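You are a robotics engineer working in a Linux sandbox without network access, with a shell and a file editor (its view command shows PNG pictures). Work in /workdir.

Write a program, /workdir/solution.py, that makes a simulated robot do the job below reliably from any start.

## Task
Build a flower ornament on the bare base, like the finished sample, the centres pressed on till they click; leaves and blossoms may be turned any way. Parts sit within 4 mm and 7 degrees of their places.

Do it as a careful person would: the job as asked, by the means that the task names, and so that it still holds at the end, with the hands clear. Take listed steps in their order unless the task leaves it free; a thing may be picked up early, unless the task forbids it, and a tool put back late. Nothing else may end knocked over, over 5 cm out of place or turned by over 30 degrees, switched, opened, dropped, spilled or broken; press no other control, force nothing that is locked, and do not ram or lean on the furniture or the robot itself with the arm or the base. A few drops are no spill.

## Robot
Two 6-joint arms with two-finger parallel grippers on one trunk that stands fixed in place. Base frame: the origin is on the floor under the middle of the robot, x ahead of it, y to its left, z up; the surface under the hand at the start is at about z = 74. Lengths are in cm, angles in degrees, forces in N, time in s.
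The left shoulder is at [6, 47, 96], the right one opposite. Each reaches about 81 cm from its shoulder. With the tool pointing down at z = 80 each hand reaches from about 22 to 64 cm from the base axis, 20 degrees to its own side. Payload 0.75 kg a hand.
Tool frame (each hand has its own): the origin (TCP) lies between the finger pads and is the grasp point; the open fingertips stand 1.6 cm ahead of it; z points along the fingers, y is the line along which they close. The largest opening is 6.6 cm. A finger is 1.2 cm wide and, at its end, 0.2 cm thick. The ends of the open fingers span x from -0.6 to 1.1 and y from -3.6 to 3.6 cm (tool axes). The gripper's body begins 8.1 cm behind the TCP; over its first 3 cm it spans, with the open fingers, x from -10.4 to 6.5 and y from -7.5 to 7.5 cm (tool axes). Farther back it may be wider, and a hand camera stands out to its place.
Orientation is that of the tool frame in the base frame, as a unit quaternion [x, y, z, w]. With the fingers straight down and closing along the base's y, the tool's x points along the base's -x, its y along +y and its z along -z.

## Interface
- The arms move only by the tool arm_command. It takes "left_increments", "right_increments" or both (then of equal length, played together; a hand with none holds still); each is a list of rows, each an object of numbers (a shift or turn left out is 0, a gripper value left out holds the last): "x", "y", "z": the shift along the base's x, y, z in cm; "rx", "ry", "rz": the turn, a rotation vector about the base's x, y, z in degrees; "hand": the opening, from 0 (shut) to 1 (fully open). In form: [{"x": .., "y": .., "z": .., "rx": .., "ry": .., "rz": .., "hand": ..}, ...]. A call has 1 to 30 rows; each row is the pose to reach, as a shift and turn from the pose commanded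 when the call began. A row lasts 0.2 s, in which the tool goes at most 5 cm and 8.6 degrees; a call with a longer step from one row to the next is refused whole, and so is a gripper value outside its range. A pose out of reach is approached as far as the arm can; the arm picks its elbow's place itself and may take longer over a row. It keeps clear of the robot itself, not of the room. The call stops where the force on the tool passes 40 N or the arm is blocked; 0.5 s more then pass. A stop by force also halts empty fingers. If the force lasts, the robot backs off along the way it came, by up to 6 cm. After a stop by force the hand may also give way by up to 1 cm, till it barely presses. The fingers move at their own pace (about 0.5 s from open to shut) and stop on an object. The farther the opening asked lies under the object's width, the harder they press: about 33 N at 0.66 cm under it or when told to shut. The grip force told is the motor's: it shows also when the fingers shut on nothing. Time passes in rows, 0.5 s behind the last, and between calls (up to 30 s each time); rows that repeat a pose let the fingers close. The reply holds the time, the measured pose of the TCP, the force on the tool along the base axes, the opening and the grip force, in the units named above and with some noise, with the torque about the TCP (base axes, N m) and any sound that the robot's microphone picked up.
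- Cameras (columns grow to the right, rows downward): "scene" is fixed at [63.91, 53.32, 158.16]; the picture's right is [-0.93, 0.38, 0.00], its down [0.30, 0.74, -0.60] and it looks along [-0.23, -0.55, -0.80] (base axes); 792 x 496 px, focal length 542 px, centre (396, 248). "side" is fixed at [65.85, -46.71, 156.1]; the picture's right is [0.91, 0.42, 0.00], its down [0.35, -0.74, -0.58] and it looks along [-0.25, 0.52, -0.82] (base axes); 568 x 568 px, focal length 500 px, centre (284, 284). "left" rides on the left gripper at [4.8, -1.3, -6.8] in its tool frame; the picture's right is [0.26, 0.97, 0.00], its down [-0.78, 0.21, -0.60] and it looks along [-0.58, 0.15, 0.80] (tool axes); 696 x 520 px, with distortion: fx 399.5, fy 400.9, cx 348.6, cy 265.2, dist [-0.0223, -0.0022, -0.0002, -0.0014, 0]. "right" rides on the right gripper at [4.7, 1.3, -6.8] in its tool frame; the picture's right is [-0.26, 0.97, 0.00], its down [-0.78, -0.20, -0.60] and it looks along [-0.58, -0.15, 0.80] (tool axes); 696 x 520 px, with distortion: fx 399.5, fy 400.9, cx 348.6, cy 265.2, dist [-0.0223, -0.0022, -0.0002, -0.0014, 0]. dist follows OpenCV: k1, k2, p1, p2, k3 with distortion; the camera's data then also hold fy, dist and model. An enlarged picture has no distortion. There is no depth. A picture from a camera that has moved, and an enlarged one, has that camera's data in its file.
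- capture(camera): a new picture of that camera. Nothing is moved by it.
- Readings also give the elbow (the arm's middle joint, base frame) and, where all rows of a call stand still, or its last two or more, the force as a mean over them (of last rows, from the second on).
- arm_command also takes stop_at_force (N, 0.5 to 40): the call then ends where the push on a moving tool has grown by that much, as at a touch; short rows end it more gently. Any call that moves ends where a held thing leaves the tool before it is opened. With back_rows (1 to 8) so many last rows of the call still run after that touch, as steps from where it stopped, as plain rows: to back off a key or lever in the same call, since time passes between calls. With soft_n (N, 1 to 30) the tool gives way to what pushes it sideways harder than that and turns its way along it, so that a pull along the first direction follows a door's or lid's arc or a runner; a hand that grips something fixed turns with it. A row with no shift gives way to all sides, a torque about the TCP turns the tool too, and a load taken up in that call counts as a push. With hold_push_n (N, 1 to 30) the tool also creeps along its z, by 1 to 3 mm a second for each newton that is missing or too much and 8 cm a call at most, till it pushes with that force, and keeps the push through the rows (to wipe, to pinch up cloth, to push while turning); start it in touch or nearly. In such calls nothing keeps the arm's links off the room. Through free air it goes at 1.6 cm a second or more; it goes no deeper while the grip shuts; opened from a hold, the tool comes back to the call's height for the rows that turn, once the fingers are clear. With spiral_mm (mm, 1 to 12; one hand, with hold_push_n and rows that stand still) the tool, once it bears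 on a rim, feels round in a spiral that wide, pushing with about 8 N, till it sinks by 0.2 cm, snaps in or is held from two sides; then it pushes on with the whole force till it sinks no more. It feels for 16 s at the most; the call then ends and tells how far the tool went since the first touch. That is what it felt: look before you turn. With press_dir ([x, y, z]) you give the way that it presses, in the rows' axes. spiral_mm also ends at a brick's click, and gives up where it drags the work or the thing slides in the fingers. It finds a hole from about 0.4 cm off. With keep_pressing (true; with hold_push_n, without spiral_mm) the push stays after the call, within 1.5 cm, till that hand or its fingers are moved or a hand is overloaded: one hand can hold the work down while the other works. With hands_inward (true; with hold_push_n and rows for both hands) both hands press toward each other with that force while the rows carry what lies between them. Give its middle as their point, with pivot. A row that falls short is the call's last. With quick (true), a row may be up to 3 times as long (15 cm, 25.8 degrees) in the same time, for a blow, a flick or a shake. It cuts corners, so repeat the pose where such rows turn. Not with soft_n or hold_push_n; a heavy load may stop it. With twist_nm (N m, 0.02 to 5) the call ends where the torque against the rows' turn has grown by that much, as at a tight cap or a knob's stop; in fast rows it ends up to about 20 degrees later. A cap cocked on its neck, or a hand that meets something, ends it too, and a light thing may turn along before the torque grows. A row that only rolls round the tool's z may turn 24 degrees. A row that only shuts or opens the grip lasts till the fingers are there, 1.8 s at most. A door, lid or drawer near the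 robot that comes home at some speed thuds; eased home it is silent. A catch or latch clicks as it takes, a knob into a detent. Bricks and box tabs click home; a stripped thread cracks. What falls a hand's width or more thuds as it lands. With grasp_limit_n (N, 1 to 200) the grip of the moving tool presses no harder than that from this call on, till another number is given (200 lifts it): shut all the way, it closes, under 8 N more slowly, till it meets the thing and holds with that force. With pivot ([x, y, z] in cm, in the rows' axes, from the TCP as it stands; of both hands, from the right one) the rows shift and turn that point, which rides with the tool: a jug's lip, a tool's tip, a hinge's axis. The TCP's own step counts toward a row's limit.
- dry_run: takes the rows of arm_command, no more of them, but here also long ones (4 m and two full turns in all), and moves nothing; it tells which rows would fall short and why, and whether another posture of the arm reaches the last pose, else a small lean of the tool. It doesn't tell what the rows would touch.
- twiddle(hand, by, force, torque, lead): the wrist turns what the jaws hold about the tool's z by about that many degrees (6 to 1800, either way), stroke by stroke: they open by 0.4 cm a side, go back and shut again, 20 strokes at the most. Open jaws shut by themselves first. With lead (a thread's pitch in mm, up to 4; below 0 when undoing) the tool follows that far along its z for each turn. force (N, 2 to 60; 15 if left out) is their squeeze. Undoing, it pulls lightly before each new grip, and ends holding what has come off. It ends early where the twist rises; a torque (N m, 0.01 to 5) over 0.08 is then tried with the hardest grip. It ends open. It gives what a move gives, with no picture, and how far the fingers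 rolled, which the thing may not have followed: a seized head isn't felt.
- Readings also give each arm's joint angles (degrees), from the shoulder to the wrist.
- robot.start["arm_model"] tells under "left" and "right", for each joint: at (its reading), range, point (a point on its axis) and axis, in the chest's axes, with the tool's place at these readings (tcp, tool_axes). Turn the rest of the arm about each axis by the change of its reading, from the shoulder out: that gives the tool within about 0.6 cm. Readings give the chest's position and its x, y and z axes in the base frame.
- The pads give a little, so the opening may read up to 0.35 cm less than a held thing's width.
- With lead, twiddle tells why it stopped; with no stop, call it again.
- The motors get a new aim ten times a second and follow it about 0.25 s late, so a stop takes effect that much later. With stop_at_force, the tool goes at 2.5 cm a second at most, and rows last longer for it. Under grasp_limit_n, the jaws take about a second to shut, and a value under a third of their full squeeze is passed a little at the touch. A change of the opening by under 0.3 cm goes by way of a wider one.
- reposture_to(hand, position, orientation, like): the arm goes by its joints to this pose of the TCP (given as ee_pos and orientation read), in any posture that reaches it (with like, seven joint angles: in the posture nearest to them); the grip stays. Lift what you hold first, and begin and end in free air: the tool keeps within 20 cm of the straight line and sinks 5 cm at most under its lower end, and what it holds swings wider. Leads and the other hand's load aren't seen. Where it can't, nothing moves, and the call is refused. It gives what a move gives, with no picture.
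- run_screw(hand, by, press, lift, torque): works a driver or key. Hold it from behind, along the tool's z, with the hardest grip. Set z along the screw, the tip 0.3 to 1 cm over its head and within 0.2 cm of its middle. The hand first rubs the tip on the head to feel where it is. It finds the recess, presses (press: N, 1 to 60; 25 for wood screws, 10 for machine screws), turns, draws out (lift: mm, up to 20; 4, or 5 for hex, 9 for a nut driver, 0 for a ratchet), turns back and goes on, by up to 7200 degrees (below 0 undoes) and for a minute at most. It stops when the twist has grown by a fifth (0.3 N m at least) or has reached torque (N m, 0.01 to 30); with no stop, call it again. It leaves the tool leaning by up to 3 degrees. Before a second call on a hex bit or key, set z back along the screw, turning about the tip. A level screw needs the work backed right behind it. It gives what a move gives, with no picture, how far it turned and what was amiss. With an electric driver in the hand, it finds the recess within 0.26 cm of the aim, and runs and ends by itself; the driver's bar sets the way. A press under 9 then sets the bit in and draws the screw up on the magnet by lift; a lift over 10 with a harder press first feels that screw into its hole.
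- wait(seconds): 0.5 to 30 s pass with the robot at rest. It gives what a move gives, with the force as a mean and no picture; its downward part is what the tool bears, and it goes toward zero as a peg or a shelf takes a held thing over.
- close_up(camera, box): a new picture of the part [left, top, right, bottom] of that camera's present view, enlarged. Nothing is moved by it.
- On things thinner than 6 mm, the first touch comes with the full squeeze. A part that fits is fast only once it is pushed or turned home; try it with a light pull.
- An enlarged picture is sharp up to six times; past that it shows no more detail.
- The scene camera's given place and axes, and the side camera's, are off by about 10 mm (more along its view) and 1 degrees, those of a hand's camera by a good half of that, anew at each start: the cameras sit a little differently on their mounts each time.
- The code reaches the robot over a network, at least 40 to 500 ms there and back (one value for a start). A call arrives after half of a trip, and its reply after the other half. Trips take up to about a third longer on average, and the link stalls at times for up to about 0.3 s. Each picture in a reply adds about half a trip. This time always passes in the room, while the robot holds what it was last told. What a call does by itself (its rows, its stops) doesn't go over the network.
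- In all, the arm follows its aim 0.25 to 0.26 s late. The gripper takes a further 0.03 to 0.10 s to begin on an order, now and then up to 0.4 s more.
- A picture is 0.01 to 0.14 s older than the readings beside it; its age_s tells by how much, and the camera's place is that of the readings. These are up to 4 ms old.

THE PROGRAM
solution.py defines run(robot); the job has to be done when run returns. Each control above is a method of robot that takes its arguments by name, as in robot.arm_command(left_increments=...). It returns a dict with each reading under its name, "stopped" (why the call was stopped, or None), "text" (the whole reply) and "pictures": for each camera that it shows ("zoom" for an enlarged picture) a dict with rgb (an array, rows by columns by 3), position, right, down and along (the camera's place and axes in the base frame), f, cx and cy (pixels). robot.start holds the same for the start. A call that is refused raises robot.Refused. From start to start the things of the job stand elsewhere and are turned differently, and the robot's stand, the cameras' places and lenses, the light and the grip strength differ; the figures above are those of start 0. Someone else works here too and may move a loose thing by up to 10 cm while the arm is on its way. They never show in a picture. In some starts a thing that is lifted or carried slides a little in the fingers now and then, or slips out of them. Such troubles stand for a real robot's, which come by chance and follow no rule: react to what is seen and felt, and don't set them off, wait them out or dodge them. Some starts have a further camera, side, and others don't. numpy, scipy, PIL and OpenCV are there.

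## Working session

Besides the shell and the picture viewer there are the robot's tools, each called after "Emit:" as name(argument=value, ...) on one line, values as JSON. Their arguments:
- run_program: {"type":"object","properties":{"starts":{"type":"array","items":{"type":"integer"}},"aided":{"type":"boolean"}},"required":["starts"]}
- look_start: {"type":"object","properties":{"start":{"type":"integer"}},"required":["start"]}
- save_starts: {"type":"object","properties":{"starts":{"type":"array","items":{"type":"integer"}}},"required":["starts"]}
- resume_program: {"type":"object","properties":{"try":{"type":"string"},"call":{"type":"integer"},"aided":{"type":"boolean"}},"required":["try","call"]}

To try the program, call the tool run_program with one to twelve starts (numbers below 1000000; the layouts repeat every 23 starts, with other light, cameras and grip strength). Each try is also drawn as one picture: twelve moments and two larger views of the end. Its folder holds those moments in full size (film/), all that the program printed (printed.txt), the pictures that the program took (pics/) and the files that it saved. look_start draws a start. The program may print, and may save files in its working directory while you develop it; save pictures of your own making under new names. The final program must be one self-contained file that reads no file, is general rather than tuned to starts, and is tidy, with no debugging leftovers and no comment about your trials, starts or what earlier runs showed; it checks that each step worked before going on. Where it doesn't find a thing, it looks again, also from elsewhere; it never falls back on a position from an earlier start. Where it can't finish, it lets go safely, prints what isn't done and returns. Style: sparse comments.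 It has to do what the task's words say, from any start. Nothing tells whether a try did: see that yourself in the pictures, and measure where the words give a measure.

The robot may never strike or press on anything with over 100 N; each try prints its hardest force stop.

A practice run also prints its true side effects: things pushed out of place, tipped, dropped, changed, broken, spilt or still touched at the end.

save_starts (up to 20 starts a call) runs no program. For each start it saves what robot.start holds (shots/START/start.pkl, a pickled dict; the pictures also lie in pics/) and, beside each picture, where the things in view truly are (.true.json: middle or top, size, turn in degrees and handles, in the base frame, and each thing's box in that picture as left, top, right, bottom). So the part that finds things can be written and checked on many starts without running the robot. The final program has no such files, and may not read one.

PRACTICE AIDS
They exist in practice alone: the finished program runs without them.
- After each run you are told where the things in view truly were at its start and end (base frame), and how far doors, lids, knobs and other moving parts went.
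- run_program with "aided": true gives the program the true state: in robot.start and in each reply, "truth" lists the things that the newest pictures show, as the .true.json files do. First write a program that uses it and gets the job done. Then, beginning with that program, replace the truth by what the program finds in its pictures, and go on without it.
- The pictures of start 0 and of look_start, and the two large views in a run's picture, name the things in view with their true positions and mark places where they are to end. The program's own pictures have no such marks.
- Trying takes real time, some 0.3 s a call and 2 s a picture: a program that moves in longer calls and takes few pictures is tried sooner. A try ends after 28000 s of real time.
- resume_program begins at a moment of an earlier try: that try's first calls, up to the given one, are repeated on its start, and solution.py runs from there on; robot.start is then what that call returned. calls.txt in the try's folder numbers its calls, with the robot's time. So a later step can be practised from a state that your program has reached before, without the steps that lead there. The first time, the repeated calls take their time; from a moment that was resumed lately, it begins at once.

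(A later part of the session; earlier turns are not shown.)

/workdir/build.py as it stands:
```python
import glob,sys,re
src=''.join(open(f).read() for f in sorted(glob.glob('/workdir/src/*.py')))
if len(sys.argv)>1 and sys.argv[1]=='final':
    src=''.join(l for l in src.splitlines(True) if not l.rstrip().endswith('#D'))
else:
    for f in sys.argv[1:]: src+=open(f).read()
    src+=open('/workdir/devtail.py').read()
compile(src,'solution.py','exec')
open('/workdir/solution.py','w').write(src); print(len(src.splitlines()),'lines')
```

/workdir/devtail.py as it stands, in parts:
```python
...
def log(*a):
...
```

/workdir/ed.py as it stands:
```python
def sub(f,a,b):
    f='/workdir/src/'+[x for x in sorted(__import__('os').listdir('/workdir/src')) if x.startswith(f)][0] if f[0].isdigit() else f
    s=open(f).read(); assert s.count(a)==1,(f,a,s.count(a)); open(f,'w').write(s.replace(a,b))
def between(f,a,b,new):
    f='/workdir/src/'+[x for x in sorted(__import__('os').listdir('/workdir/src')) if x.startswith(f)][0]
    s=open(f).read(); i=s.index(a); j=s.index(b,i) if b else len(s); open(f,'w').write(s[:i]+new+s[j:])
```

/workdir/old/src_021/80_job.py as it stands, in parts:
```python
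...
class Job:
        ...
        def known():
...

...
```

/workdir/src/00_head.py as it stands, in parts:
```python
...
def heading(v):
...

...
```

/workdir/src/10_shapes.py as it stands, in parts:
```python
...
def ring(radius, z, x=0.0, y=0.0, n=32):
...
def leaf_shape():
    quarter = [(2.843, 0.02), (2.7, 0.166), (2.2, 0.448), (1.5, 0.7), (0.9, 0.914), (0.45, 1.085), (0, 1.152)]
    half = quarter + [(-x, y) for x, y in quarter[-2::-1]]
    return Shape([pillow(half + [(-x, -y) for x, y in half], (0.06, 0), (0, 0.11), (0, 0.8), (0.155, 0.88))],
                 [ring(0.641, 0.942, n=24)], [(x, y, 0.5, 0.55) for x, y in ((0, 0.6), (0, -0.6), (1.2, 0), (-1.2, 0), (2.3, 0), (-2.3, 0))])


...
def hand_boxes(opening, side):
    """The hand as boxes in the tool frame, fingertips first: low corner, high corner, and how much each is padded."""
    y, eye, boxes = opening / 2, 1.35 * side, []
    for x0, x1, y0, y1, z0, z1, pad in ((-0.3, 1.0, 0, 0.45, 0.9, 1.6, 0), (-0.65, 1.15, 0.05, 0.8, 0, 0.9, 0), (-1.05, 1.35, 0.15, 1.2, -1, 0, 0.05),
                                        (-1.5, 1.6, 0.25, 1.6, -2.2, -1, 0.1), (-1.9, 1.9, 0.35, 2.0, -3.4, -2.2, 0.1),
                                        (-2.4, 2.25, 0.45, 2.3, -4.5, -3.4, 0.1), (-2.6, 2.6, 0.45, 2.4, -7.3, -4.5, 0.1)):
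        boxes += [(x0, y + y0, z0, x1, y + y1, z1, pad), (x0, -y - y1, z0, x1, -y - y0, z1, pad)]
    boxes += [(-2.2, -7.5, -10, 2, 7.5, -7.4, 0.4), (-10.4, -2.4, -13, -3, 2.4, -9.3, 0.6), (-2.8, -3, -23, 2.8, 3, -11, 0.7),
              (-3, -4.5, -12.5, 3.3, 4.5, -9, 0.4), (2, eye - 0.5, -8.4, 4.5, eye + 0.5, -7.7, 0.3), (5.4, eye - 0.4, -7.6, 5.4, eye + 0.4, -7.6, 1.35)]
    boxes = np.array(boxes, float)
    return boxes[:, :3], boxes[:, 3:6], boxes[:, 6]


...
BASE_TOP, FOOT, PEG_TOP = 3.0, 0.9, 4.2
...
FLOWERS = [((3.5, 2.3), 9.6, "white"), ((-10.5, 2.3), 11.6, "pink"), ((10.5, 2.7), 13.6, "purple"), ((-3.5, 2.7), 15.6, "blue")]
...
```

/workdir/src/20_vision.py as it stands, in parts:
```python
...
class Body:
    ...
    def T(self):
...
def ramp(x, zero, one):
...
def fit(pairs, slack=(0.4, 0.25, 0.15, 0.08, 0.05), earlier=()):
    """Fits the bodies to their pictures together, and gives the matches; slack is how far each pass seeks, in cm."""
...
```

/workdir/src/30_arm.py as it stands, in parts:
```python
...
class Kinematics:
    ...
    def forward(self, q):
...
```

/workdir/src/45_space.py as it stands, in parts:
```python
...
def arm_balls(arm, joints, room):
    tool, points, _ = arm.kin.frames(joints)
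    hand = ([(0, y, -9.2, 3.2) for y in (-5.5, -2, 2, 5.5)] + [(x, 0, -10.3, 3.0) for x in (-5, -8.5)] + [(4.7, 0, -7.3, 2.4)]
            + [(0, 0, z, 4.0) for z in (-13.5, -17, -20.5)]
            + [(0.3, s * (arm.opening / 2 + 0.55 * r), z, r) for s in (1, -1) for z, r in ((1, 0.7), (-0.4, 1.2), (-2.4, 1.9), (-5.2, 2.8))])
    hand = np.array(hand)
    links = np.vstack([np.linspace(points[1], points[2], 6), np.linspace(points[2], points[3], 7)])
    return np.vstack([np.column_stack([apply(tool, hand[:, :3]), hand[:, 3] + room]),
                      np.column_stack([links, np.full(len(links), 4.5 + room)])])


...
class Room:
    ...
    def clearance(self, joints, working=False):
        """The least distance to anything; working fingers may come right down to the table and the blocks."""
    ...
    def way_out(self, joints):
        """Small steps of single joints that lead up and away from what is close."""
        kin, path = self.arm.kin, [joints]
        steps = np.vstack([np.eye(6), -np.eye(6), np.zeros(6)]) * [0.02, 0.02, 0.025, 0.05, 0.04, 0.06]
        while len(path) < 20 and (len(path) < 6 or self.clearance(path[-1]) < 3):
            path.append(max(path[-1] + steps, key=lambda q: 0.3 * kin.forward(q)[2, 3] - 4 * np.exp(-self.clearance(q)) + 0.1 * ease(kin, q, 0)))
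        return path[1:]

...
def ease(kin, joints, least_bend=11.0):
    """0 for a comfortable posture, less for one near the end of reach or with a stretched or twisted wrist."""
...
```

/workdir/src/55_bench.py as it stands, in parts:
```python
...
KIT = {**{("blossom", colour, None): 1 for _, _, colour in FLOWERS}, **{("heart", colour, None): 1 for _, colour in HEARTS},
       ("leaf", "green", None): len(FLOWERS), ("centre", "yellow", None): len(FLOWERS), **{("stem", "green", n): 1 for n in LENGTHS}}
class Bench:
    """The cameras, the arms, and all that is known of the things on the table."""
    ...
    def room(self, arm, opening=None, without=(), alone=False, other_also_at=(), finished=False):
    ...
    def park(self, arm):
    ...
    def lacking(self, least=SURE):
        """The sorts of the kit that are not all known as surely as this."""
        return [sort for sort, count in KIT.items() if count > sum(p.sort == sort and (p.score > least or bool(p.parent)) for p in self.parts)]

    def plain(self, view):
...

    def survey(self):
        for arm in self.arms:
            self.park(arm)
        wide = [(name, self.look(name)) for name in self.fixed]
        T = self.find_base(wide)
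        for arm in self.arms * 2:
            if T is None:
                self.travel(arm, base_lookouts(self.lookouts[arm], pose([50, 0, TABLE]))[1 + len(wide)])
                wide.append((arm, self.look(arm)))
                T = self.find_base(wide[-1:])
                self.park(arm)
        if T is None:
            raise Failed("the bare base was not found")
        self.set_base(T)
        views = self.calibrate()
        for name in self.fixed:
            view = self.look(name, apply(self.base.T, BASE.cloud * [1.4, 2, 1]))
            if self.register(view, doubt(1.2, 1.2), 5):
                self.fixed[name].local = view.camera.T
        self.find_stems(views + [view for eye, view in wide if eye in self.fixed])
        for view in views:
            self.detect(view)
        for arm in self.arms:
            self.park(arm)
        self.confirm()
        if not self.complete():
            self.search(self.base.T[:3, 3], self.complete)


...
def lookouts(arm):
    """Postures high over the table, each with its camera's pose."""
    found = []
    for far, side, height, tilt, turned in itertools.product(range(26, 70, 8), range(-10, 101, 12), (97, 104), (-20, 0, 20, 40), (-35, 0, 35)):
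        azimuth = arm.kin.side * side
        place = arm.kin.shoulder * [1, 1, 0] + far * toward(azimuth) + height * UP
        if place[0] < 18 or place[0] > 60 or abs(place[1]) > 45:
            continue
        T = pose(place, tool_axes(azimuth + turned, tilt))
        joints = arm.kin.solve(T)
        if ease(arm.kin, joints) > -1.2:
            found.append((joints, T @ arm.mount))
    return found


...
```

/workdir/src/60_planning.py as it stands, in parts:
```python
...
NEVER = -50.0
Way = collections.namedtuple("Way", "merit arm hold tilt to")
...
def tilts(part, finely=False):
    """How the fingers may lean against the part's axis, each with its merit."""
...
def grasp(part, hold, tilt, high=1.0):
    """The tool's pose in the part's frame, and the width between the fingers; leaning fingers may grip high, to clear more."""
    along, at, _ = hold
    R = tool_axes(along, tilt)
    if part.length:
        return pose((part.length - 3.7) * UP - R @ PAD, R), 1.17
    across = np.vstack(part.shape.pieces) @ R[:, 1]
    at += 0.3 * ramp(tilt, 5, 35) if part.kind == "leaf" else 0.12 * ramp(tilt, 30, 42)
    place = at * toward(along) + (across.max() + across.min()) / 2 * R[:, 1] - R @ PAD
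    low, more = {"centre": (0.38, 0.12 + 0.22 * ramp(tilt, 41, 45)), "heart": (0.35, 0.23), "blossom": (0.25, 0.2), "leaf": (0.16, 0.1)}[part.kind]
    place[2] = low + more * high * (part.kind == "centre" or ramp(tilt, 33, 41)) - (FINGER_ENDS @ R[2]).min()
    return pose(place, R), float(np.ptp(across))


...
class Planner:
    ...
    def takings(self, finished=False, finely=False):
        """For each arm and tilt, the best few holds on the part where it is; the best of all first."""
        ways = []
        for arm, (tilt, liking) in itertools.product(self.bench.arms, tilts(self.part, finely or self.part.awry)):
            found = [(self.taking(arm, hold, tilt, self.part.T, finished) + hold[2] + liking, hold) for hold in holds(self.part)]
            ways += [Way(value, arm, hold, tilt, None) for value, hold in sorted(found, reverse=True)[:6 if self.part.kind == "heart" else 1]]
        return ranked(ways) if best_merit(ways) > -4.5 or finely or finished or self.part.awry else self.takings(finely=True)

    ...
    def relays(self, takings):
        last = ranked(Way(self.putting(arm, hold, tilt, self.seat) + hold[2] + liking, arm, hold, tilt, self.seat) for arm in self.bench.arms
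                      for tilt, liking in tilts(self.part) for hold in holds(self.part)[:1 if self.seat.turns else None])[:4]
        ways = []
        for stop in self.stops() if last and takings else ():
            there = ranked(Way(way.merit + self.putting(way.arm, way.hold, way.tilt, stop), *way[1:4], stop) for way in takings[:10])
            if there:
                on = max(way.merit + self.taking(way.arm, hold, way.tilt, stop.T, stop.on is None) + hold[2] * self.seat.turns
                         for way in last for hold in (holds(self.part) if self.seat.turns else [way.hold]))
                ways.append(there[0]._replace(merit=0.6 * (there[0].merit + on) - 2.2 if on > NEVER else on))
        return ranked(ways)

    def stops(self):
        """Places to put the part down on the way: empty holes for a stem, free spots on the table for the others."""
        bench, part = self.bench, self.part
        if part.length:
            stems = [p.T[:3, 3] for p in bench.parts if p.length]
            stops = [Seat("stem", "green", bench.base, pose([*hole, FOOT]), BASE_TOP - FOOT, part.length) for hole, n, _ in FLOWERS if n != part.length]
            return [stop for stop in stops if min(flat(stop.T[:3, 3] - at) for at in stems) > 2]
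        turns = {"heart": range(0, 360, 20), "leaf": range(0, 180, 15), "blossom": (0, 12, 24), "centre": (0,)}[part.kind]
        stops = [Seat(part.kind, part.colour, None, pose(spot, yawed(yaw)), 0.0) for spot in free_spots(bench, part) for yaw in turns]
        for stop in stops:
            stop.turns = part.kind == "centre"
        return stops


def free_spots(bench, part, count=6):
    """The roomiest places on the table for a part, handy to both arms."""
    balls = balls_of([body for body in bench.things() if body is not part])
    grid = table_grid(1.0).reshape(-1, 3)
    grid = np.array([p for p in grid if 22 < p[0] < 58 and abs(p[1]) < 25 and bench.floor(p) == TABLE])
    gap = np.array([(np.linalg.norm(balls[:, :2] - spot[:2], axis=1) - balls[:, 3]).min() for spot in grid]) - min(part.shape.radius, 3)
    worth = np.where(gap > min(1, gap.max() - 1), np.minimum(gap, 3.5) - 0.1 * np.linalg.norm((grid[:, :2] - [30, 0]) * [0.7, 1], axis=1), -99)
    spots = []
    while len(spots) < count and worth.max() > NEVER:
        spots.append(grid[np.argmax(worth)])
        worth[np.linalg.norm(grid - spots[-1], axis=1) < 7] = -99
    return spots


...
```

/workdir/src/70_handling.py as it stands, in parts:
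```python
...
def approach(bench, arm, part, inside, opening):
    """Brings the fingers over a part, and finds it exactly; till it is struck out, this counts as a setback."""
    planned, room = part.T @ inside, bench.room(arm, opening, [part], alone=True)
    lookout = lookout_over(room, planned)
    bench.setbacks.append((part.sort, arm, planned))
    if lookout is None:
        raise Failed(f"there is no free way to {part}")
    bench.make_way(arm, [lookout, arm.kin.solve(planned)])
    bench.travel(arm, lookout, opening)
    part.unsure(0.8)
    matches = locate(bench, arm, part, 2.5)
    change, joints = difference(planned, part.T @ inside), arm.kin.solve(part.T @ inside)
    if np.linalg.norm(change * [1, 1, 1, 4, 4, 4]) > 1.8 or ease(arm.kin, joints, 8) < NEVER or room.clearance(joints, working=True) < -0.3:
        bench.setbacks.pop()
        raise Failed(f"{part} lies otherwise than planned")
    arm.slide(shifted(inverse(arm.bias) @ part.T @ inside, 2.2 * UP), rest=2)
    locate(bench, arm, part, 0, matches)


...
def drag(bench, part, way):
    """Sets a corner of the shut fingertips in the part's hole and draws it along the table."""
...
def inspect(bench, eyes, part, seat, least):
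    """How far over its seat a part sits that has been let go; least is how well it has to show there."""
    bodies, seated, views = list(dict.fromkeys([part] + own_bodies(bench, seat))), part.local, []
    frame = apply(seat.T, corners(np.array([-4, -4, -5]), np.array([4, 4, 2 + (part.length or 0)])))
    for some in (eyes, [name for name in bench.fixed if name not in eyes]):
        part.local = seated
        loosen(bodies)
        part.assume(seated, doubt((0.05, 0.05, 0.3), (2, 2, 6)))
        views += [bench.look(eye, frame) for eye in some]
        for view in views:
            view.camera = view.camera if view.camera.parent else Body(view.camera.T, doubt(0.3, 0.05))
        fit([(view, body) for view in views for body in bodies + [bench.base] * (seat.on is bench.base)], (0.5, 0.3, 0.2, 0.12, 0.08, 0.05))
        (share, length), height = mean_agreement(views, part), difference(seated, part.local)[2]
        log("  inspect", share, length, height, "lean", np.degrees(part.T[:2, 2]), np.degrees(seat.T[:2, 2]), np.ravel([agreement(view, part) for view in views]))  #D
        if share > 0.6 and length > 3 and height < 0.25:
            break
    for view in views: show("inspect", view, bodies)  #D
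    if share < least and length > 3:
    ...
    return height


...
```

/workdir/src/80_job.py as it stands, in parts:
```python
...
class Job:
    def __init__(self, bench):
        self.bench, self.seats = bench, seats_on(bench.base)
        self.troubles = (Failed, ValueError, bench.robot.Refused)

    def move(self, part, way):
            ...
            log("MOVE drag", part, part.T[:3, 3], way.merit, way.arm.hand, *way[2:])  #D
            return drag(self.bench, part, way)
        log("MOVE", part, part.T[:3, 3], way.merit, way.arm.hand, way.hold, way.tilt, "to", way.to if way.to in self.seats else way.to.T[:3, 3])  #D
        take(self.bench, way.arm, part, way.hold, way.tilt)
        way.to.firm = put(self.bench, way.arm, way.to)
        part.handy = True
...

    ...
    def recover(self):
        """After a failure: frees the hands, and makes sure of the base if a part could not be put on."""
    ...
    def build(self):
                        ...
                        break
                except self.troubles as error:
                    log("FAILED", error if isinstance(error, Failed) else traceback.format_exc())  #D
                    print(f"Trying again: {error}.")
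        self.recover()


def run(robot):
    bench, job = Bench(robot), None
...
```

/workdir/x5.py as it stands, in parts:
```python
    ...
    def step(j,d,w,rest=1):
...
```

```bash
cd /workdir && cat src/20_vision.py src/50_finding.py
```

```text
# ---------------------------------------------------------------- outline fitting

def doubt(shift, angle, about=(0, 0, 0)):
    """Covariance of a pose in its own axes, from deviations in cm and in degrees about a point."""
    root = np.diag(np.r_[np.broadcast_to(shift, 3), np.radians(np.broadcast_to(angle, 3))])
    root[:3, 3:] = np.cross(about, root[3:, 3:]).T
    return root @ root.T


def difference(A, B):
    D = inverse(A) @ B
    return np.r_[D[:3, 3], rotvec(D[:3, :3])]


class Body:
    """A frame whose pose relative to its parent is uncertain (with a covariance) or given (without)."""

    def __init__(self, local, covariance=None, parent=None, shape=None, colour=None):
        self.local, self.prior = np.array(local), np.array(local)
        self.parent, self.shape, self.colour = parent, shape, colour
        self.covariance = self.spread = covariance

    @property
    def origin(self):
        return self

    @property
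    def T(self):
        return self.local if self.parent is None else self.parent.T @ self.local

    def chain(self):
        return [self] + (self.parent.chain() if self.parent else [])

    def assume(self, local, covariance):
        self.local, self.prior, self.covariance = np.array(local), np.array(local), covariance


class Twin(Body):
    """A held part as one view saw it: the same place in the hand, wherever the hand has gone since."""
    origin = None
    local = property(lambda self: self.origin.local)
    covariance = property(lambda self: self.origin.covariance)

    def __init__(self, part):
        self.origin, self.parent, self.shape, self.colour = part, part.parent, part.shape, part.colour


class View:
    """An undistorted picture, seen from the body of its camera."""

    def __init__(self, picture, camera, gain, blockers=()):
        self.camera, self.blockers = camera, list(blockers)
        self.f, self.centre = picture["f"], np.array([picture["cx"], picture["cy"]], float)
        self.picture, self.gain, self.cache = picture, np.float32(gain / 255), {}
        self.size = np.array(picture["rgb"].shape[1::-1])

    def balanced(self, burnt):
        """Without the colour cast, which glare has lost already; burnt: so has each channel that is at its limit."""
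        raw = self.picture["rgb"].astype(np.float32)
        glare = np.maximum(ramp(raw.min(2, keepdims=True), 200, 250), burnt * ramp(raw, 246, 254))
        return cv2.GaussianBlur(raw * (self.gain + (self.gain.max() - self.gain) * glare), (0, 0), 0.8)

    @property
    def rgb(self):
        if "rgb" not in self.cache:
            self.cache["rgb"] = self.balanced(False)
        return self.cache["rgb"]

    @property
    def hsv(self):
        """Hue, saturation and value, each for both readings of the burnt channels."""
        if "hsv" not in self.cache:
            self.cache["hsv"] = np.stack([cv2.split(cv2.cvtColor(rgb, cv2.COLOR_RGB2HSV)) for rgb in (self.rgb, self.balanced(True))], 1)
        return self.cache["hsv"]

    @property
    def feature(self):
        """Brightness and two colour contrasts, in which edges are sought."""
        if "feature" not in self.cache:
            r, g, b = cv2.split(np.sqrt(self.rgb + 0.02))
            self.cache["feature"] = cv2.merge([(r + g + b) / 3, 1.3 * (r - g), 0.9 * (g - b)])
        return self.cache["feature"]

    def project(self, points):
        local = apply(inverse(self.camera.T), points)
        depth = local[..., 2]
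        return self.centre + self.f * local[..., :2] / np.maximum(depth, 0.1)[..., None], depth

    def rays(self, uv):
        xy = (np.asarray(uv, float) - self.centre) / self.f
        return np.concatenate([xy, np.ones_like(xy[..., :1])], -1) @ self.camera.T[:3, :3].T

    def on_plane(self, uv, height):
        origin, rays = self.camera.T[:3, 3], self.rays(uv)
        return origin + rays * ((height - origin[2]) / np.minimum(rays[..., 2], -1e-3))[..., None]

    def inside(self, uv, margin=0):
        return np.all((uv >= margin) & (uv <= self.size - 1 - margin), -1)

    def likeness(self, colour):
        """How well each pixel matches a colour, from 0 to 1."""
        if colour not in self.cache:
            h, s, v = self.hsv
            if colour == "white":
                m = ramp(s, 0.34, 0.22) * ramp(v, 0.25, 0.45)
            elif colour == "dark":
                m = ramp(v, 0.9, 0.1)
            elif colour == "glare":
                m = ramp(self.picture["rgb"].max(2)[None].astype(np.float32), 215, 235)
            else:
                low, high, dull, vivid = COLOURS[colour]
                off = np.abs(wrap(h - (low + high) / 2)) - (high - low) / 2
                m = ramp(off, 8 + 30 * ramp(v, 0.3, 0.15) * (colour == "green"), 0) * ramp(s, dull, vivid) * ramp(s * v, 0.02, 0.05)
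            self.cache[colour] = m.max(0).astype(np.float32)
        return self.cache[colour]

    def edges(self, shrink):
        """Edge strength across eight directions, in a picture made smaller."""
        if shrink not in self.cache:
            small = cv2.resize(self.feature, None, fx=1 / shrink, fy=1 / shrink, interpolation=cv2.INTER_AREA)
            gx, gy = (cv2.Sobel(small, cv2.CV_32F, *d) / 4 for d in ((1, 0), (0, 1)))
            total = np.sqrt((gx * gx + gy * gy).sum(2))
            maps = []
            for a in np.arange(8) * np.pi / 8:
                across = np.linalg.norm(gx * np.float32(np.cos(a)) + gy * np.float32(np.sin(a)), axis=2)
                maps.append(cv2.GaussianBlur((across / (total + 1e-6)) ** 6 * total / (total + 0.05), (0, 0), 0.8))
            self.cache[shrink] = np.array(maps)
        return self.cache[shrink]


def ramp(x, zero, one):
    return np.clip((x - zero) / (one - zero), 0, 1)


def pick_pixels(image, uv):
    uv = uv.astype(np.float32)
    return cv2.remap(image, uv[..., 0], uv[..., 1], cv2.INTER_LINEAR, borderMode=cv2.BORDER_REPLICATE)


class Patch:
    """The picture of one convex piece of a body."""

    def __init__(self, view, points):
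        uv, depth = view.project(points)
        front = depth > 0.8
        self.seen = front.sum() > 2
        if not self.seen:
            return
        uv, depth, points = uv[front], depth[front], points[front]
        order = cv2.convexHull(uv.astype(np.float32), returnPoints=False)[:, 0]
        self.uv, self.depth, self.points = uv[order], depth[order], points[order]
        self.side = np.roll(self.uv, -1, 0) - self.uv
        self.length = np.linalg.norm(self.side, axis=1) + 1e-9
        self.normal = np.column_stack([self.side[:, 1], -self.side[:, 0]]) / self.length[:, None]
        self.offset = (self.normal * self.uv).sum(1)
        self.seen = len(order) > 2 and bool(np.all(self.uv.max(0) > -200) and np.all(self.uv.min(0) < view.size + 200))

    def distance(self, uv):
        return (uv @ self.normal.T - self.offset).max(1)

    def border(self, step):
        ends = np.cumsum(self.length)
        along = np.arange(step / 2, min(ends[-1], 4000 * step), step)
        i = np.searchsorted(ends, along)
        j = (i + 1) % len(ends)
        t = 1 - (ends[i] - along) / self.length[i]
        w = t / self.depth[j] / (t / self.depth[j] + (1 - t) / self.depth[i])
        points = self.points[i] + w[:, None] * (self.points[j] - self.points[i])
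        return points, self.uv[i] + t[:, None] * self.side[i], self.normal[i]


def patches(view, body):
    T = body.T
    return [p for p in (Patch(view, apply(T, piece)) for piece in body.shape.pieces) if p.seen]


def hidden(view, body, points):
    """Which of these points lie behind another body."""
    covered, origin = np.zeros(len(points), bool), view.camera.T[:3, 3]
    far = np.linalg.norm(points - origin, axis=1)
    rays = (points - origin) / far[:, None]
    others = [(other.T, other.shape) for other in view.blockers if body is None or other.origin is not body.origin]
    middles = np.reshape([T[:3, :3] @ shape.middle + T[:3, 3] for T, shape in others], (-1, 3)) - origin
    depth = middles @ rays.T
    apart = (middles ** 2).sum(1)[:, None] - depth ** 2 + (depth - np.clip(depth, 0, far)) ** 2
    close = apart < (np.array([shape.radius for _, shape in others])[:, None] + 0.5) ** 2
    for k in np.flatnonzero(close.any(1)):
        (T, shape), near = others[k], np.flatnonzero(close[k])
        eye, along = apply(inverse(T), origin), rays[near] @ T[:3, :3]
        for faces in shape.faces:
            slope = along @ faces[:, :3].T
            at = (shape.halo - faces[:, :3] @ eye - faces[:, 3]) / np.where(np.abs(slope) < 1e-9, 1e-9, slope)
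            enter, leave = np.where(slope < -1e-9, at, 0).max(1), np.where(slope < -1e-9, np.inf, at).min(1)
            covered[near] |= (enter < leave) & (enter < far[near]) & (leave > 1)
    return covered


def outline(view, body, step=5.0, margin=4):
    """Visible border samples of a body: points, pixels, outward normals, and whether they rim a hole."""
    own, T = patches(view, body), body.T
    eye = apply(inverse(T), view.camera.T[:3, 3])
    holes = [Patch(view, apply(T, rim)) for rim in body.shape.holes if unit(eye - rim.mean(0))[2] > 0.12]
    found = [np.zeros((0, 8))]
    for p in own + [h for h in holes if h.seen]:
        is_hole = p not in own
        points, uv, normal = p.border(step / 2 if is_hole else step)
        keep = view.inside(uv, margin) & ((points - T[:3, 3]) @ T[:3, 2] > body.shape.exact_from)
        for other in own:
            if other is not p and not is_hole:
                keep &= other.distance(uv + normal) > 0
        found.append(np.column_stack([points, uv, normal, np.full(len(uv), is_hole)])[keep])
    found = np.vstack(found)
    found = found[~hidden(view, body, found[:, :3])]
    return found[:, :3], found[:, 3:5], found[:, 5:7], found[:, 7] > 0


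def seek_edges(view, body, uv, normal, is_hole, reach):
    """The offset along each normal of the edge that best fits the body's colour, and its quality."""
    stride = max(1.0, reach / 12)
    n = int(np.ceil(reach / stride)) + 3
    s = np.arange(-n, n + 1) * stride
    line = uv[:, None] + s[None, :, None] * normal[:, None]
    feature, like = pick_pixels(view.feature, line), pick_pixels(view.likeness(body.colour), line)
    change = feature[:, 2:] - feature[:, :-2]
    strength = np.linalg.norm(change, axis=2)
    g = strength[:, 2:-2]
    inner, outer = (like[:, :-6] + like[:, 1:-5]) / 2, (like[:, 6:] + like[:, 5:-1]) / 2
    if body.colour == "white":
        fits = (0.25 + 0.75 * inner) * np.where(change[:, 2:-2, 0] < 0, 1.0, 0.6)
    elif body.colour == "dark":
        fits = np.where(change[:, 2:-2, 0] > 0, 1.0, 0.1)
    else:
        fits = (0.06 + 0.94 * inner) * (1 - 0.7 * outer)
    fits[is_hole] = ((0.3 + 0.7 * outer) * np.where(change[:, 2:-2, 0] > 0, 1.0, 0.3))[is_hole]
    peak = (g >= strength[:, 1:-3]) & (g >= strength[:, 3:-1]) & view.inside(line[:, 3:-3], 2)
    quality = fits * peak * ramp(g, 0.008, 0.04) * (0.6 + 0.4 * ramp(g, 0.04, 0.25))
    best = np.argmax(quality * np.exp(-0.7 * (s[3:-3] / reach) ** 2), 1)
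    row = np.arange(len(uv))
    before, at, after = (strength[row, best + k] for k in (1, 2, 3))
    fraction = np.clip(0.5 * (after - before) / np.maximum(2 * at - before - after, 1e-6), -0.5, 0.5)
    return s[best + 3] + fraction * stride, quality[row, best]


def leverage(free, body, points, slope):
    """How the points of a body move along their slopes when each free body moves."""
    J = np.zeros((len(points), 6 * len(free)))
    for b in body.chain():
        if b.origin in free:
            T, k = b.T, 6 * free.index(b.origin)
            J[:, k:k + 6] = np.hstack([slope @ T[:3, :3], np.cross(points - T[:3, 3], slope) @ T[:3, :3]])
    return J


def adjust(matches):
    """Moves the free bodies so that matched points land on their edges."""
    ends = [b for m in matches for b in (m["body"], m["view"].camera)]
    free = list(dict.fromkeys(b.origin for end in ends for b in end.chain() if b.covariance is not None))
    for _ in range(3):
        H, g = np.zeros((6 * len(free),) * 2), np.zeros(6 * len(free))
        for i, b in enumerate(free):
            k, J = slice(6 * i, 6 * i + 6), np.eye(6)
            J[:3, :3] = b.prior[:3, :3].T @ b.local[:3, :3]
            pull = J.T @ np.linalg.inv(b.covariance)
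            H[k, k] += pull @ J
            g[k] += pull @ difference(b.prior, b.local)
        for m in matches:
            view, points, normal = m["view"], apply(m["body"].T, m["points"]), m["normal"]
            uv, depth = view.project(points)
            error = ((uv - m["target"]) * normal).sum(1)
            slope = np.column_stack([view.f * normal, -((uv - view.centre) * normal).sum(1)])
            slope = slope @ view.camera.T[:3, :3].T / depth[:, None]
            J = leverage(free, m["body"], points, slope) - leverage(free, view.camera, points, slope)
            w = m["weight"] / (1 + (error / m["scale"]) ** 2) ** 2
            H += J.T @ (J * w[:, None])
            g += J.T @ (w * error)
        spread = np.linalg.inv(H)
        step = -spread @ g
        for i, b in enumerate(free):
            k = slice(6 * i, 6 * i + 6)
            b.local, b.spread = b.local @ pose(step[k][:3], turn(step[k][3:])), spread[k, k]


def fit(pairs, slack=(0.4, 0.25, 0.15, 0.08, 0.05), earlier=()):
    """Fits the bodies to their pictures together, and gives the matches; slack is how far each pass seeks, in cm."""
    for far in slack:
        matches = []
        for view, body in pairs:
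            points, uv, normal, is_hole = outline(view, body)
            if len(uv) < 4:
                continue
            px = view.f / view.project(points)[1]
            rough = np.where(is_hole, 0.012, body.shape.rough)
            reach = float(np.clip(np.median(px) * max(far, 2 * body.shape.rough), 2.5, 60))
            offset, quality = seek_edges(view, body, uv, normal, is_hole, reach)
            noise = np.hypot(0.5, rough * px)
            share = np.minimum(1, np.where(is_hole, 10.0, 5.0) / (0.6 * px))
            matches.append(dict(view=view, body=body, points=apply(inverse(body.T), points), normal=normal,
                                target=uv + offset[:, None] * normal, weight=quality * share / noise ** 2,
                                scale=np.maximum(2.2 * noise, 0.9 * far * px)))
        if matches:
            adjust(matches + list(earlier))
    return matches


def agreement(view, body, around=None):
    """The share of the visible outline (or of that around a point) that lies on a fitting edge, and its length in cm."""
    found = outline(view, body, 3.0)
    points, uv, normal, is_hole = found if around is None else (a[np.linalg.norm(found[0] - around, axis=1) < 3.4] for a in found)
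    if len(uv) < 6:
        return 0.0, 0.0
    px = view.f / view.project(points)[1]
    near = np.hypot(1.3, 2.2 * body.shape.rough * px)
    offset, quality = seek_edges(view, body, uv, normal, is_hole, max(2.5, 1.5 * float(np.median(near))))
    hit, length = (np.abs(offset) < near) * ramp(quality, 0.08, 0.35), np.where(is_hole, 1.5, 3.0) / px
    if body.colour in COLOURS:
        length *= 1 - 0.6 * (1 - hit) * pick_pixels(view.likeness("glare"), (uv - 2 * normal)[None])[0]
    return float(np.average(hit, weights=length)), float(length.sum())


def scan(view, body, radius, yaws=(0,)):
    """Seeks the body within radius cm of its place, at these turns, and moves it to the best match."""
    start = body.local.copy()
    px = view.f / max(2.0, np.median(view.project(apply(body.T, body.shape.cloud))[1]))
    shrink = int(np.clip(round(px * body.shape.grain), 1, 12))
    edges = view.edges(shrink)
    height, width = edges.shape[1:]
    like = cv2.resize(view.likeness(body.colour), (width, height), interpolation=cv2.INTER_AREA)
    n = int(min(radius * px / shrink + 2, 90))
    stack = np.pad(np.concatenate([edges, like[None]]), ((0, 0), (n + 4,) * 2, (n + 4,) * 2))
    windows = np.lib.stride_tricks.sliding_window_view(stack, (2 * n + 1, 2 * n + 1), (1, 2))
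    dy, dx = np.mgrid[-n:n + 1, -n:n + 1]
    penalty = 0.12 * (dx * dx + dy * dy) / n ** 2
    best = (-1.0, None)
    for yaw in yaws:
        body.local = start @ pose(R=yawed(yaw))
        points, uv, normal, is_hole = outline(view, body, 2.0 * shrink, 0)
        if len(uv) < 8:
            continue
        bins = np.round(np.arctan2(normal[:, 1], normal[:, 0]) / (np.pi / 8)).astype(int) % 8
        chosen = np.arange(0, len(uv), 1 + len(uv) // 100)
        rim, score = chosen[~is_hole[chosen]], 0.0
        terms = [(rim, 8, -2.0, 0.3)] if body.colour == "white" else [(rim, 8, -2.0, 0.7), (rim, 8, 2.0, -0.45)]
        for i, layer, out, weight in [(chosen, bins[chosen], 0.0, 1.0)] + terms:
            x, y = np.clip(np.round((uv[i] + 0.5) / shrink + 3.5 + out * normal[i]).astype(int), 0, (width + 7, height + 7)).T
            score = score + weight * windows[layer, y, x].sum(0)
        score = score / len(chosen) - penalty
        k = np.unravel_index(np.argmax(score), score.shape)
        if score[k] > best[0]:
            match = dict(view=view, body=body, points=apply(inverse(body.T), points), normal=normal,
                         target=uv + shrink * np.array([dx[k], dy[k]]), scale=1e4,
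                         weight=np.full(len(uv), 30.0 / len(uv) / shrink ** 2))
            best = (float(score[k]), yaw, match)
    body.local = start
    if best[1] is not None:
        body.local, body.prior = start @ pose(R=yawed(best[1])), body.prior @ pose(R=yawed(best[1]))
        adjust([best[2]])
    return best[0]


# ---------------------------------------------------------------- finding things in a view

def table_grid(step, far=78.0):
    x, y = np.meshgrid(np.arange(15, far, step), np.arange(-45, 45, step), indexing="ij")
    return np.stack([x, y, np.full(x.shape, TABLE)], -1)


def laid_out(view, image, points):
    """What a picture shows at a grid of points, and which of them it has in view."""
    uv, depth = view.project(points)
    seen = view.inside(uv, 2) & (depth > 3)
    return pick_pixels(image, uv) * seen, seen


def peaks(score, least, apart, most):
    score, found = score.copy(), []
    while len(found) < most and score.max() > least:
        i, j = np.unravel_index(np.argmax(score), score.shape)
        found.append((i, j))
        cv2.circle(score, (int(j), int(i)), int(apart), -1.0, -1)
    return found


def frame_mean(values, seen, inner, outer):
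    """The mean of what is seen between two squares round each cell, with these half widths in cells."""
    def total(layer, half):
        return cv2.boxFilter(np.float32(layer), -1, (2 * half + 1,) * 2, normalize=False, borderType=cv2.BORDER_CONSTANT) if half else 0
    area = (2 * outer + 1) ** 2 - (inner > 0) * (2 * inner + 1) ** 2
    return (total(values * seen, outer) - total(values * seen, inner)) / np.maximum(total(seen, outer) - total(seen, inner), 0.5 * area)


def bar_guesses(view, colour, length, width, height):
    """Rough poses of the long things of this colour and size that lie in a view, clear of its blockers."""
    step = 0.5 if width > 4 else 0.25
    grid, n = table_grid(step, 98) + 0.65 * height * UP, int((length / 2 + 4) / step)
    like = laid_out(view, view.likeness(colour), grid)[0]
    eye, lit = view.camera.T[:3, 3], like > 0.2
    like[lit] *= ~hidden(view, None, grid[lit] + (eye - grid[lit]) * BASE_TOP / (eye[2] - TABLE))
    around, yaws, scores = np.moveaxis(np.mgrid[-n:n + 1, -n:n + 1], 0, -1) * step, np.arange(0, 180, 5), []
    for yaw in yaws:
        out = (np.abs(around @ yawed(yaw)[:2, :2]) - [length / 2, width / 2]).max(-1)
        top, rim = out < 0, (out > 2 * step) & (out < 6 * step)
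        scores.append(cv2.filter2D(like, -1, np.float32(top / top.sum() - 0.7 * rim / rim.sum()), borderType=cv2.BORDER_CONSTANT))
    best, score, found = np.argmax(scores, 0), np.max(scores, 0), []
    while score.max() > 0.25 and len(found) < 3:
        k = np.unravel_index(np.argmax(score), score.shape)
        found.append(pose([*grid[k][:2], TABLE], yawed(yaws[best[k]])))
        score[np.all(np.abs(apply(inverse(found[-1]), grid)[..., :2]) < [0.85 * length, max(width, 3)], -1)] = 0
    return found


def slab_guesses(view):
    view = copy.copy(view)
    view.blockers = []
    return bar_guesses(view, "clay", *BASE.block)


def on_table(T):
    return pose([*T[:2, 3], TABLE], yawed(heading(T[:3, 0])))


def colour_at(view, image, points):
    values, seen = laid_out(view, image, np.asarray(points)[None])
    return float(values.sum() / max(seen.sum(), 1))


def hole_darkness(view, T):
    spots = np.vstack([ring(0.25, BASE_TOP, *hole, n=6) for hole, _, _ in FLOWERS])
    return -colour_at(view, np.log(view.rgb.max(2) + 0.02), apply(T, spots))


def bloom(view, T):
    """How much of the finished flowers shows on a slab at this pose."""
    return np.mean([colour_at(view, view.likeness(colour), apply(T, ring(1.9, FOOT + length - 1, *hole)))
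                    for hole, length, colour in FLOWERS if colour != "white"])


def spots_of(view, kind, colour, length):
    """Poses on the table where the colour stands out in a patch of the part's size."""
    if length:
        return bar_guesses(view, colour, length, 1.2, 1.1)
    inner, outer = {"blossom": (7, 13), "leaf": (4, 11), "heart": (5, 11), "centre": (2, 7)}[kind]
    grid = table_grid(0.25) + 0.7 * UP
    like, seen = laid_out(view, view.likeness(colour), grid)
    rays = grid - view.camera.T[:3, 3]
    far = np.linalg.norm(rays, axis=2)
    seen &= (rays[..., 2] < -0.3 * far) & (view.f > 4 * far)

    def contrast(layer):
        return frame_mean(layer, seen, 0, inner) - frame_mean(layer, seen, outer, outer + 3)

    if colour == "white":
        light = np.log(laid_out(view, view.rgb.min(2), grid)[0] + 0.02) + 0.7
        lit_around = np.max([np.roll(frame_mean(light, seen, 0, 3), np.int32(17 * toward(a)[:2]), (0, 1)) for a in range(0, 360, 45)], 0)
        score = (frame_mean(like, seen, 0, inner) > 0.4) * (1.5 * contrast(light) + frame_mean(light, seen, 0, inner) - lit_around)
    else:
        score = contrast(like)
    return [pose(grid[k] - 0.7 * UP) for k in peaks(score * seen, 0.33, outer, 3 if kind == "blossom" else 8)]


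def stem_spots(views):
    """Places where most views show something green and upright."""
    grid, votes, count = table_grid(0.25), 0, 0.4
    for view in views:
        levels = [laid_out(view, view.likeness("green"), grid + z * UP) for z in np.linspace(BASE_TOP + 0.5, 8.3, 5)]
        seen = np.all([s for _, s in levels], 0)
        votes, count = votes + seen * np.mean([like for like, _ in levels], 0) ** 2, count + seen
        view.cache.clear()
    return [grid[k] for k in peaks(cv2.GaussianBlur(np.float32(votes / count), (0, 0), 1.5), 0.3, 13, 12)]


def varied(options, count):
    """Of (worth, direction, thing), a few things of high worth whose directions differ."""
    chosen = []
    while options and len(chosen) < count:
        _, taken, best = max(options, key=lambda option: option[0])
        chosen.append(best)
        options = [(worth * (1 - 0.8 * np.exp(-(wrap(side - taken, 180) / 20) ** 2)), side, thing)
                   for worth, side, thing in options if thing is not best]
    return chosen


def views_round(views, spot):
    """A few views that show a stem at this spot large, and from different sides."""
    options = []
    for view in views:
        uv, depth = view.project(spot + np.outer([BASE_TOP, 16], UP))
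        if view.inside(uv, 5).all() and depth.min() > 5:
            options.append((flat(uv[0] - uv[1]) ** 0.5, heading(spot - view.camera.T[:3, 3]), view))
    return varied(options, 5)


def all_turns(part):
    return np.arange(-PERIOD[part.kind] / 2, PERIOD[part.kind] / 2, 12) if PERIOD[part.kind] else (0,)


def mean_agreement(views, body, around=None):
    """The agreement over several views, and the longest stretch of outline that one of them shows."""
    shares, lengths = np.transpose([agreement(view, body, around) for view in views])
    return float(shares @ lengths / (lengths.sum() + 1e-6)), float(lengths.max())


def likelihood(view, part):
    """How sure it is that a view shows this part just here, from 0 to 1."""
    share, length = agreement(view, part)
    if part.kind == "centre":
        top = apply(part.T, np.vstack([ring(0.2, 1.3, n=4), ring(0.7, 1.1, n=8)]))
        share *= ramp(colour_at(view, np.maximum(view.likeness("yellow"), view.likeness("glare")), top), 0.5, 0.9)
    return share * min(1, length / (4 * part.shape.radius))


def attitudes(kind):
    """How a part may lie after a fall."""
    if kind == "stem":
        return [yawed(end) @ turn([0, np.radians(lean), 0]) for end in (0, 180) for lean in (88, 73, 103)]
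    leans, step = ((90,), 15) if kind == "centre" else ((25, 50, 75), 45)
    return [np.eye(3)] + [turn(np.radians(lean) * toward(a)) for lean in leans for a in range(0, 360, step)]


def recognise(view, sort, poses):
    """The part that fits best near one of these poses, with its score; lying flat is taken to be likelier."""
    parts = [Part(*sort, T) for T in poses]
    values = {part: scan(view, part, 1.3, all_turns(part)) - 0.1 * part.awry for part in parts}
    for part in sorted(parts, key=values.get)[-4:]:
        if values[part] > 0.3:
            fit([(view, part)], (0.5, 0.4)[:2 * part.awry] + (0.3, 0.2, 0.12, 0.08))
            px = view.f / view.project(part.middle)[1]
            part.score = likelihood(view, part) * min(1, 0.5 + px / 22) * (1 - 0.07 * part.awry)
    part = max(parts, key=lambda part: part.score)  #D
    log("  spot", part, part.middle, heading(part.T[:3, 0]), angle_between(part.T[:3, 2], UP), view.f / view.project(part.middle)[1], part.score)  #D
    return max(parts, key=lambda part: part.score)
```

```bash
cd /workdir && cp -r src old/src_028_tidy && cat > e60.py <<'E'
from ed import *
between('80','def run(robot):',None,'''def attempt(robot, step, *arguments):
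    """Gives a step three goes; tells whether it went through."""
    for _ in range(3):
        try:
            step(*arguments)
            return True
        except (Failed, ValueError, robot.Refused) as error:
            log("FAILED", error if isinstance(error, Failed) else traceback.format_exc())  #D
            print(f"A step failed: {error}.")
    return False


def run(robot):
    bench, left = Bench(robot), ["the whole ornament"]
    if attempt(robot, bench.survey):
        for p in bench.parts: log("part", p, p.T[:2, 3], heading(p.T[:3, 0]), p.score)  #D
        job = Job(bench)
        attempt(robot, job.build)
        attempt(robot, job.recover)
        left = [str(seat) for seat in job.seats if not seat.firm]
    for arm in bench.arms:
        attempt(robot, bench.park, arm)
    print("Not done: " + ", ".join(left) + "." if left else "The ornament is finished.")
''')
sub('80','''        self.troubles = (Failed, ValueError, bench.robot.Refused)
''','')
sub('80','except self.troubles as error:','except (Failed, ValueError, self.bench.robot.Refused) as error:')
sub('80','''                    print(f"Trying again: {error}.")
        self.recover()
''','''                    print(f"Trying again: {error}.")
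''')
sub('80','''            return drag(self.bench, part, way)
''','''            drag(self.bench, part, way)
            return
''')
sub('55','''    def survey(self):
        for arm in self.arms:
            self.park(arm)
        wide =''','''    def survey(self):
        for arm in self.arms:
            self.park(arm)
        self.base, self.parts, self.tried = None, [], []
        wide =''')
# long lines
sub('10','''                 [ring(0.641, 0.942, n=24)], [(x, y, 0.5, 0.55) for x, y in''','''                 [ring(0.641, 0.942, n=24)],
                 [(x, y, 0.5, 0.55) for x, y in''')
sub('10','''(-0.65, 1.15, 0.05, 0.8, 0, 0.9, 0), (-1.05, 1.35, 0.15, 1.2, -1, 0, 0.05),
                                        (-1.5, 1.6, 0.25, 1.6, -2.2, -1, 0.1), (-1.9, 1.9, 0.35, 2.0, -3.4, -2.2, 0.1),
                                        (-2.4, 2.25, 0.45, 2.3, -4.5, -3.4, 0.1), (-2.6, 2.6, 0.45, 2.4, -7.3, -4.5, 0.1)):''','''(-0.65, 1.15, 0.05, 0.8, 0, 0.9, 0),
                                        (-1.05, 1.35, 0.15, 1.2, -1, 0, 0.05), (-1.5, 1.6, 0.25, 1.6, -2.2, -1, 0.1),
                                        (-1.9, 1.9, 0.35, 2.0, -3.4, -2.2, 0.1), (-2.4, 2.25, 0.45, 2.3, -4.5, -3.4, 0.1),
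                                        (-2.6, 2.6, 0.45, 2.4, -7.3, -4.5, 0.1)):''')
sub('10','''(2, eye - 0.5, -8.4, 4.5, eye + 0.5, -7.7, 0.3), (5.4, eye''','''(2, eye - 0.5, -8.4, 4.5, eye + 0.5, -7.7, 0.3),
              (5.4, eye''')
sub('45','''            + [(0.3, s * (arm.opening / 2 + 0.55 * r), z, r) for s in (1, -1) for z, r in''','''            + [(0.3, s * (arm.opening / 2 + 0.55 * r), z, r) for s in (1, -1)
               for z, r in''')
sub('45','''        while len(path) < 20 and (len(path) < 6 or self.clearance(path[-1]) < 3):
            path.append(max(path[-1] + steps, key=lambda q: 0.3 * kin.forward(q)[2, 3] - 4 * np.exp(-self.clearance(q)) + 0.1 * ease(kin, q, 0)))
''','''
        def worth(q):
            return 0.3 * kin.forward(q)[2, 3] - 4 * np.exp(-self.clearance(q)) + 0.1 * ease(kin, q, 0)

        while len(path) < 20 and (len(path) < 6 or self.clearance(path[-1]) < 3):
            path.append(max(path[-1] + steps, key=worth))
''')
sub('55','''        return [sort for sort, count in KIT.items() if count > sum(p.sort == sort and (p.score > least or bool(p.parent)) for p in self.parts)]
''','''        known = [p.sort for p in self.parts if p.score > least or p.parent]
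        return [sort for sort, count in KIT.items() if count > known.count(sort)]
''')
sub('55','''itertools.product(range(26, 70, 8), range(-10, 101, 12), (97, 104), (-20, 0, 20, 40), (-35, 0, 35)):''','''itertools.product(range(26, 70, 8), range(-10, 101, 12), (97, 104),
                                                             (-20, 0, 20, 40), (-35, 0, 35)):''')
sub('60','''    low, more = {"centre": (0.38, 0.12 + 0.22 * ramp(tilt, 41, 45)), "heart": (0.35, 0.23), "blossom": (0.25, 0.2), "leaf": (0.16, 0.1)}[part.kind]
''','''    low, more = {"centre": (0.38, 0.12 + 0.22 * ramp(tilt, 41, 45)), "heart": (0.35, 0.23),
                 "blossom": (0.25, 0.2), "leaf": (0.16, 0.1)}[part.kind]
''')
sub('60','''            ways += [Way(value, arm, hold, tilt, None) for value, hold in sorted(found, reverse=True)[:6 if self.part.kind == "heart" else 1]]
''','''            found = sorted(found, reverse=True)[:6 if self.part.kind == "heart" else 1]
            ways += [Way(value, arm, hold, tilt, None) for value, hold in found]
''')
sub('60','''arm, hold, tilt, self.seat) for arm in self.bench.arms
                      for tilt, liking in tilts(self.part) for hold in''','''arm, hold, tilt, self.seat)
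                      for arm in self.bench.arms for tilt, liking in tilts(self.part)
                      for hold in''')
sub('60','''BASE_TOP - FOOT, part.length) for hole, n, _ in FLOWERS if n != part.length]''','''BASE_TOP - FOOT, part.length)
                     for hole, n, _ in FLOWERS if n != part.length]''')
sub('60','''    worth = np.where(gap > min(1, gap.max() - 1), np.minimum(gap, 3.5) - 0.1 * np.linalg.norm((grid[:, :2] - [30, 0]) * [0.7, 1], axis=1), -99)
''','''    far = np.linalg.norm((grid[:, :2] - [30, 0]) * [0.7, 1], axis=1)
    worth = np.where(gap > min(1, gap.max() - 1), np.minimum(gap, 3.5) - 0.1 * far, -99)
''')
sub('70','''    if np.linalg.norm(change * [1, 1, 1, 4, 4, 4]) > 1.8 or ease(arm.kin, joints, 8) < NEVER or room.clearance(joints, working=True) < -0.3:
''','''    if (np.linalg.norm(change * [1, 1, 1, 4, 4, 4]) > 1.8 or ease(arm.kin, joints, 8) < NEVER
            or room.clearance(joints, working=True) < -0.3):
''')
sub('70','''        fit([(view, body) for view in views for body in bodies + [bench.base] * (seat.on is bench.base)], (0.5, 0.3, 0.2, 0.12, 0.08, 0.05))
''','''        pairs = list(itertools.product(views, bodies + [bench.base] * (seat.on is bench.base)))
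        fit(pairs, (0.5, 0.3, 0.2, 0.12, 0.08, 0.05))
''')
E
python3 e60.py && python3 lint.py && python3 build.py && cat src/80_job.py | tail -45
```

```text
unused global _
unused global _
unused global _
unused global _
unused global _
unused global _
unused global _
undefined set()
lines 2536 longest [135, 136, 136, 136, 136, 136, 137, 137, 137, 139] over 140: 0
2615 lines
            arm.bodies()
            if arm.holding:
                put_down(bench, arm)
                bench.park(arm)
                bench.check_base()
            else:
                forget(bench, arm.held, "has slipped out")

    def build(self):
        for seat in self.order() * 3:
            for _ in range(6):
                if seat.part or (seat.after and not seat.after.part):
                    break
                try:
                    self.recover()
                    if not self.fill(seat):
                        break
                except (Failed, ValueError, self.bench.robot.Refused) as error:
                    log("FAILED", error if isinstance(error, Failed) else traceback.format_exc())  #D
                    print(f"Trying again: {error}.")


def attempt(robot, step, *arguments):
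    """Gives a step three goes; tells whether it went through."""
    for _ in range(3):
        try:
            step(*arguments)
            return True
        except (Failed, ValueError, robot.Refused) as error:
            log("FAILED", error if isinstance(error, Failed) else traceback.format_exc())  #D
            print(f"A step failed: {error}.")
    return False


def run(robot):
    bench, left = Bench(robot), ["the whole ornament"]
    if attempt(robot, bench.survey):
        for p in bench.parts: log("part", p, p.T[:2, 3], heading(p.T[:3, 0]), p.score)  #D
        job = Job(bench)
        attempt(robot, job.build)
        attempt(robot, job.recover)
        left = [str(seat) for seat in job.seats if not seat.firm]
    for arm in bench.arms:
        attempt(robot, bench.park, arm)
    print("Not done: " + ", ".join(left) + "." if left else "The ornament is finished.")
```

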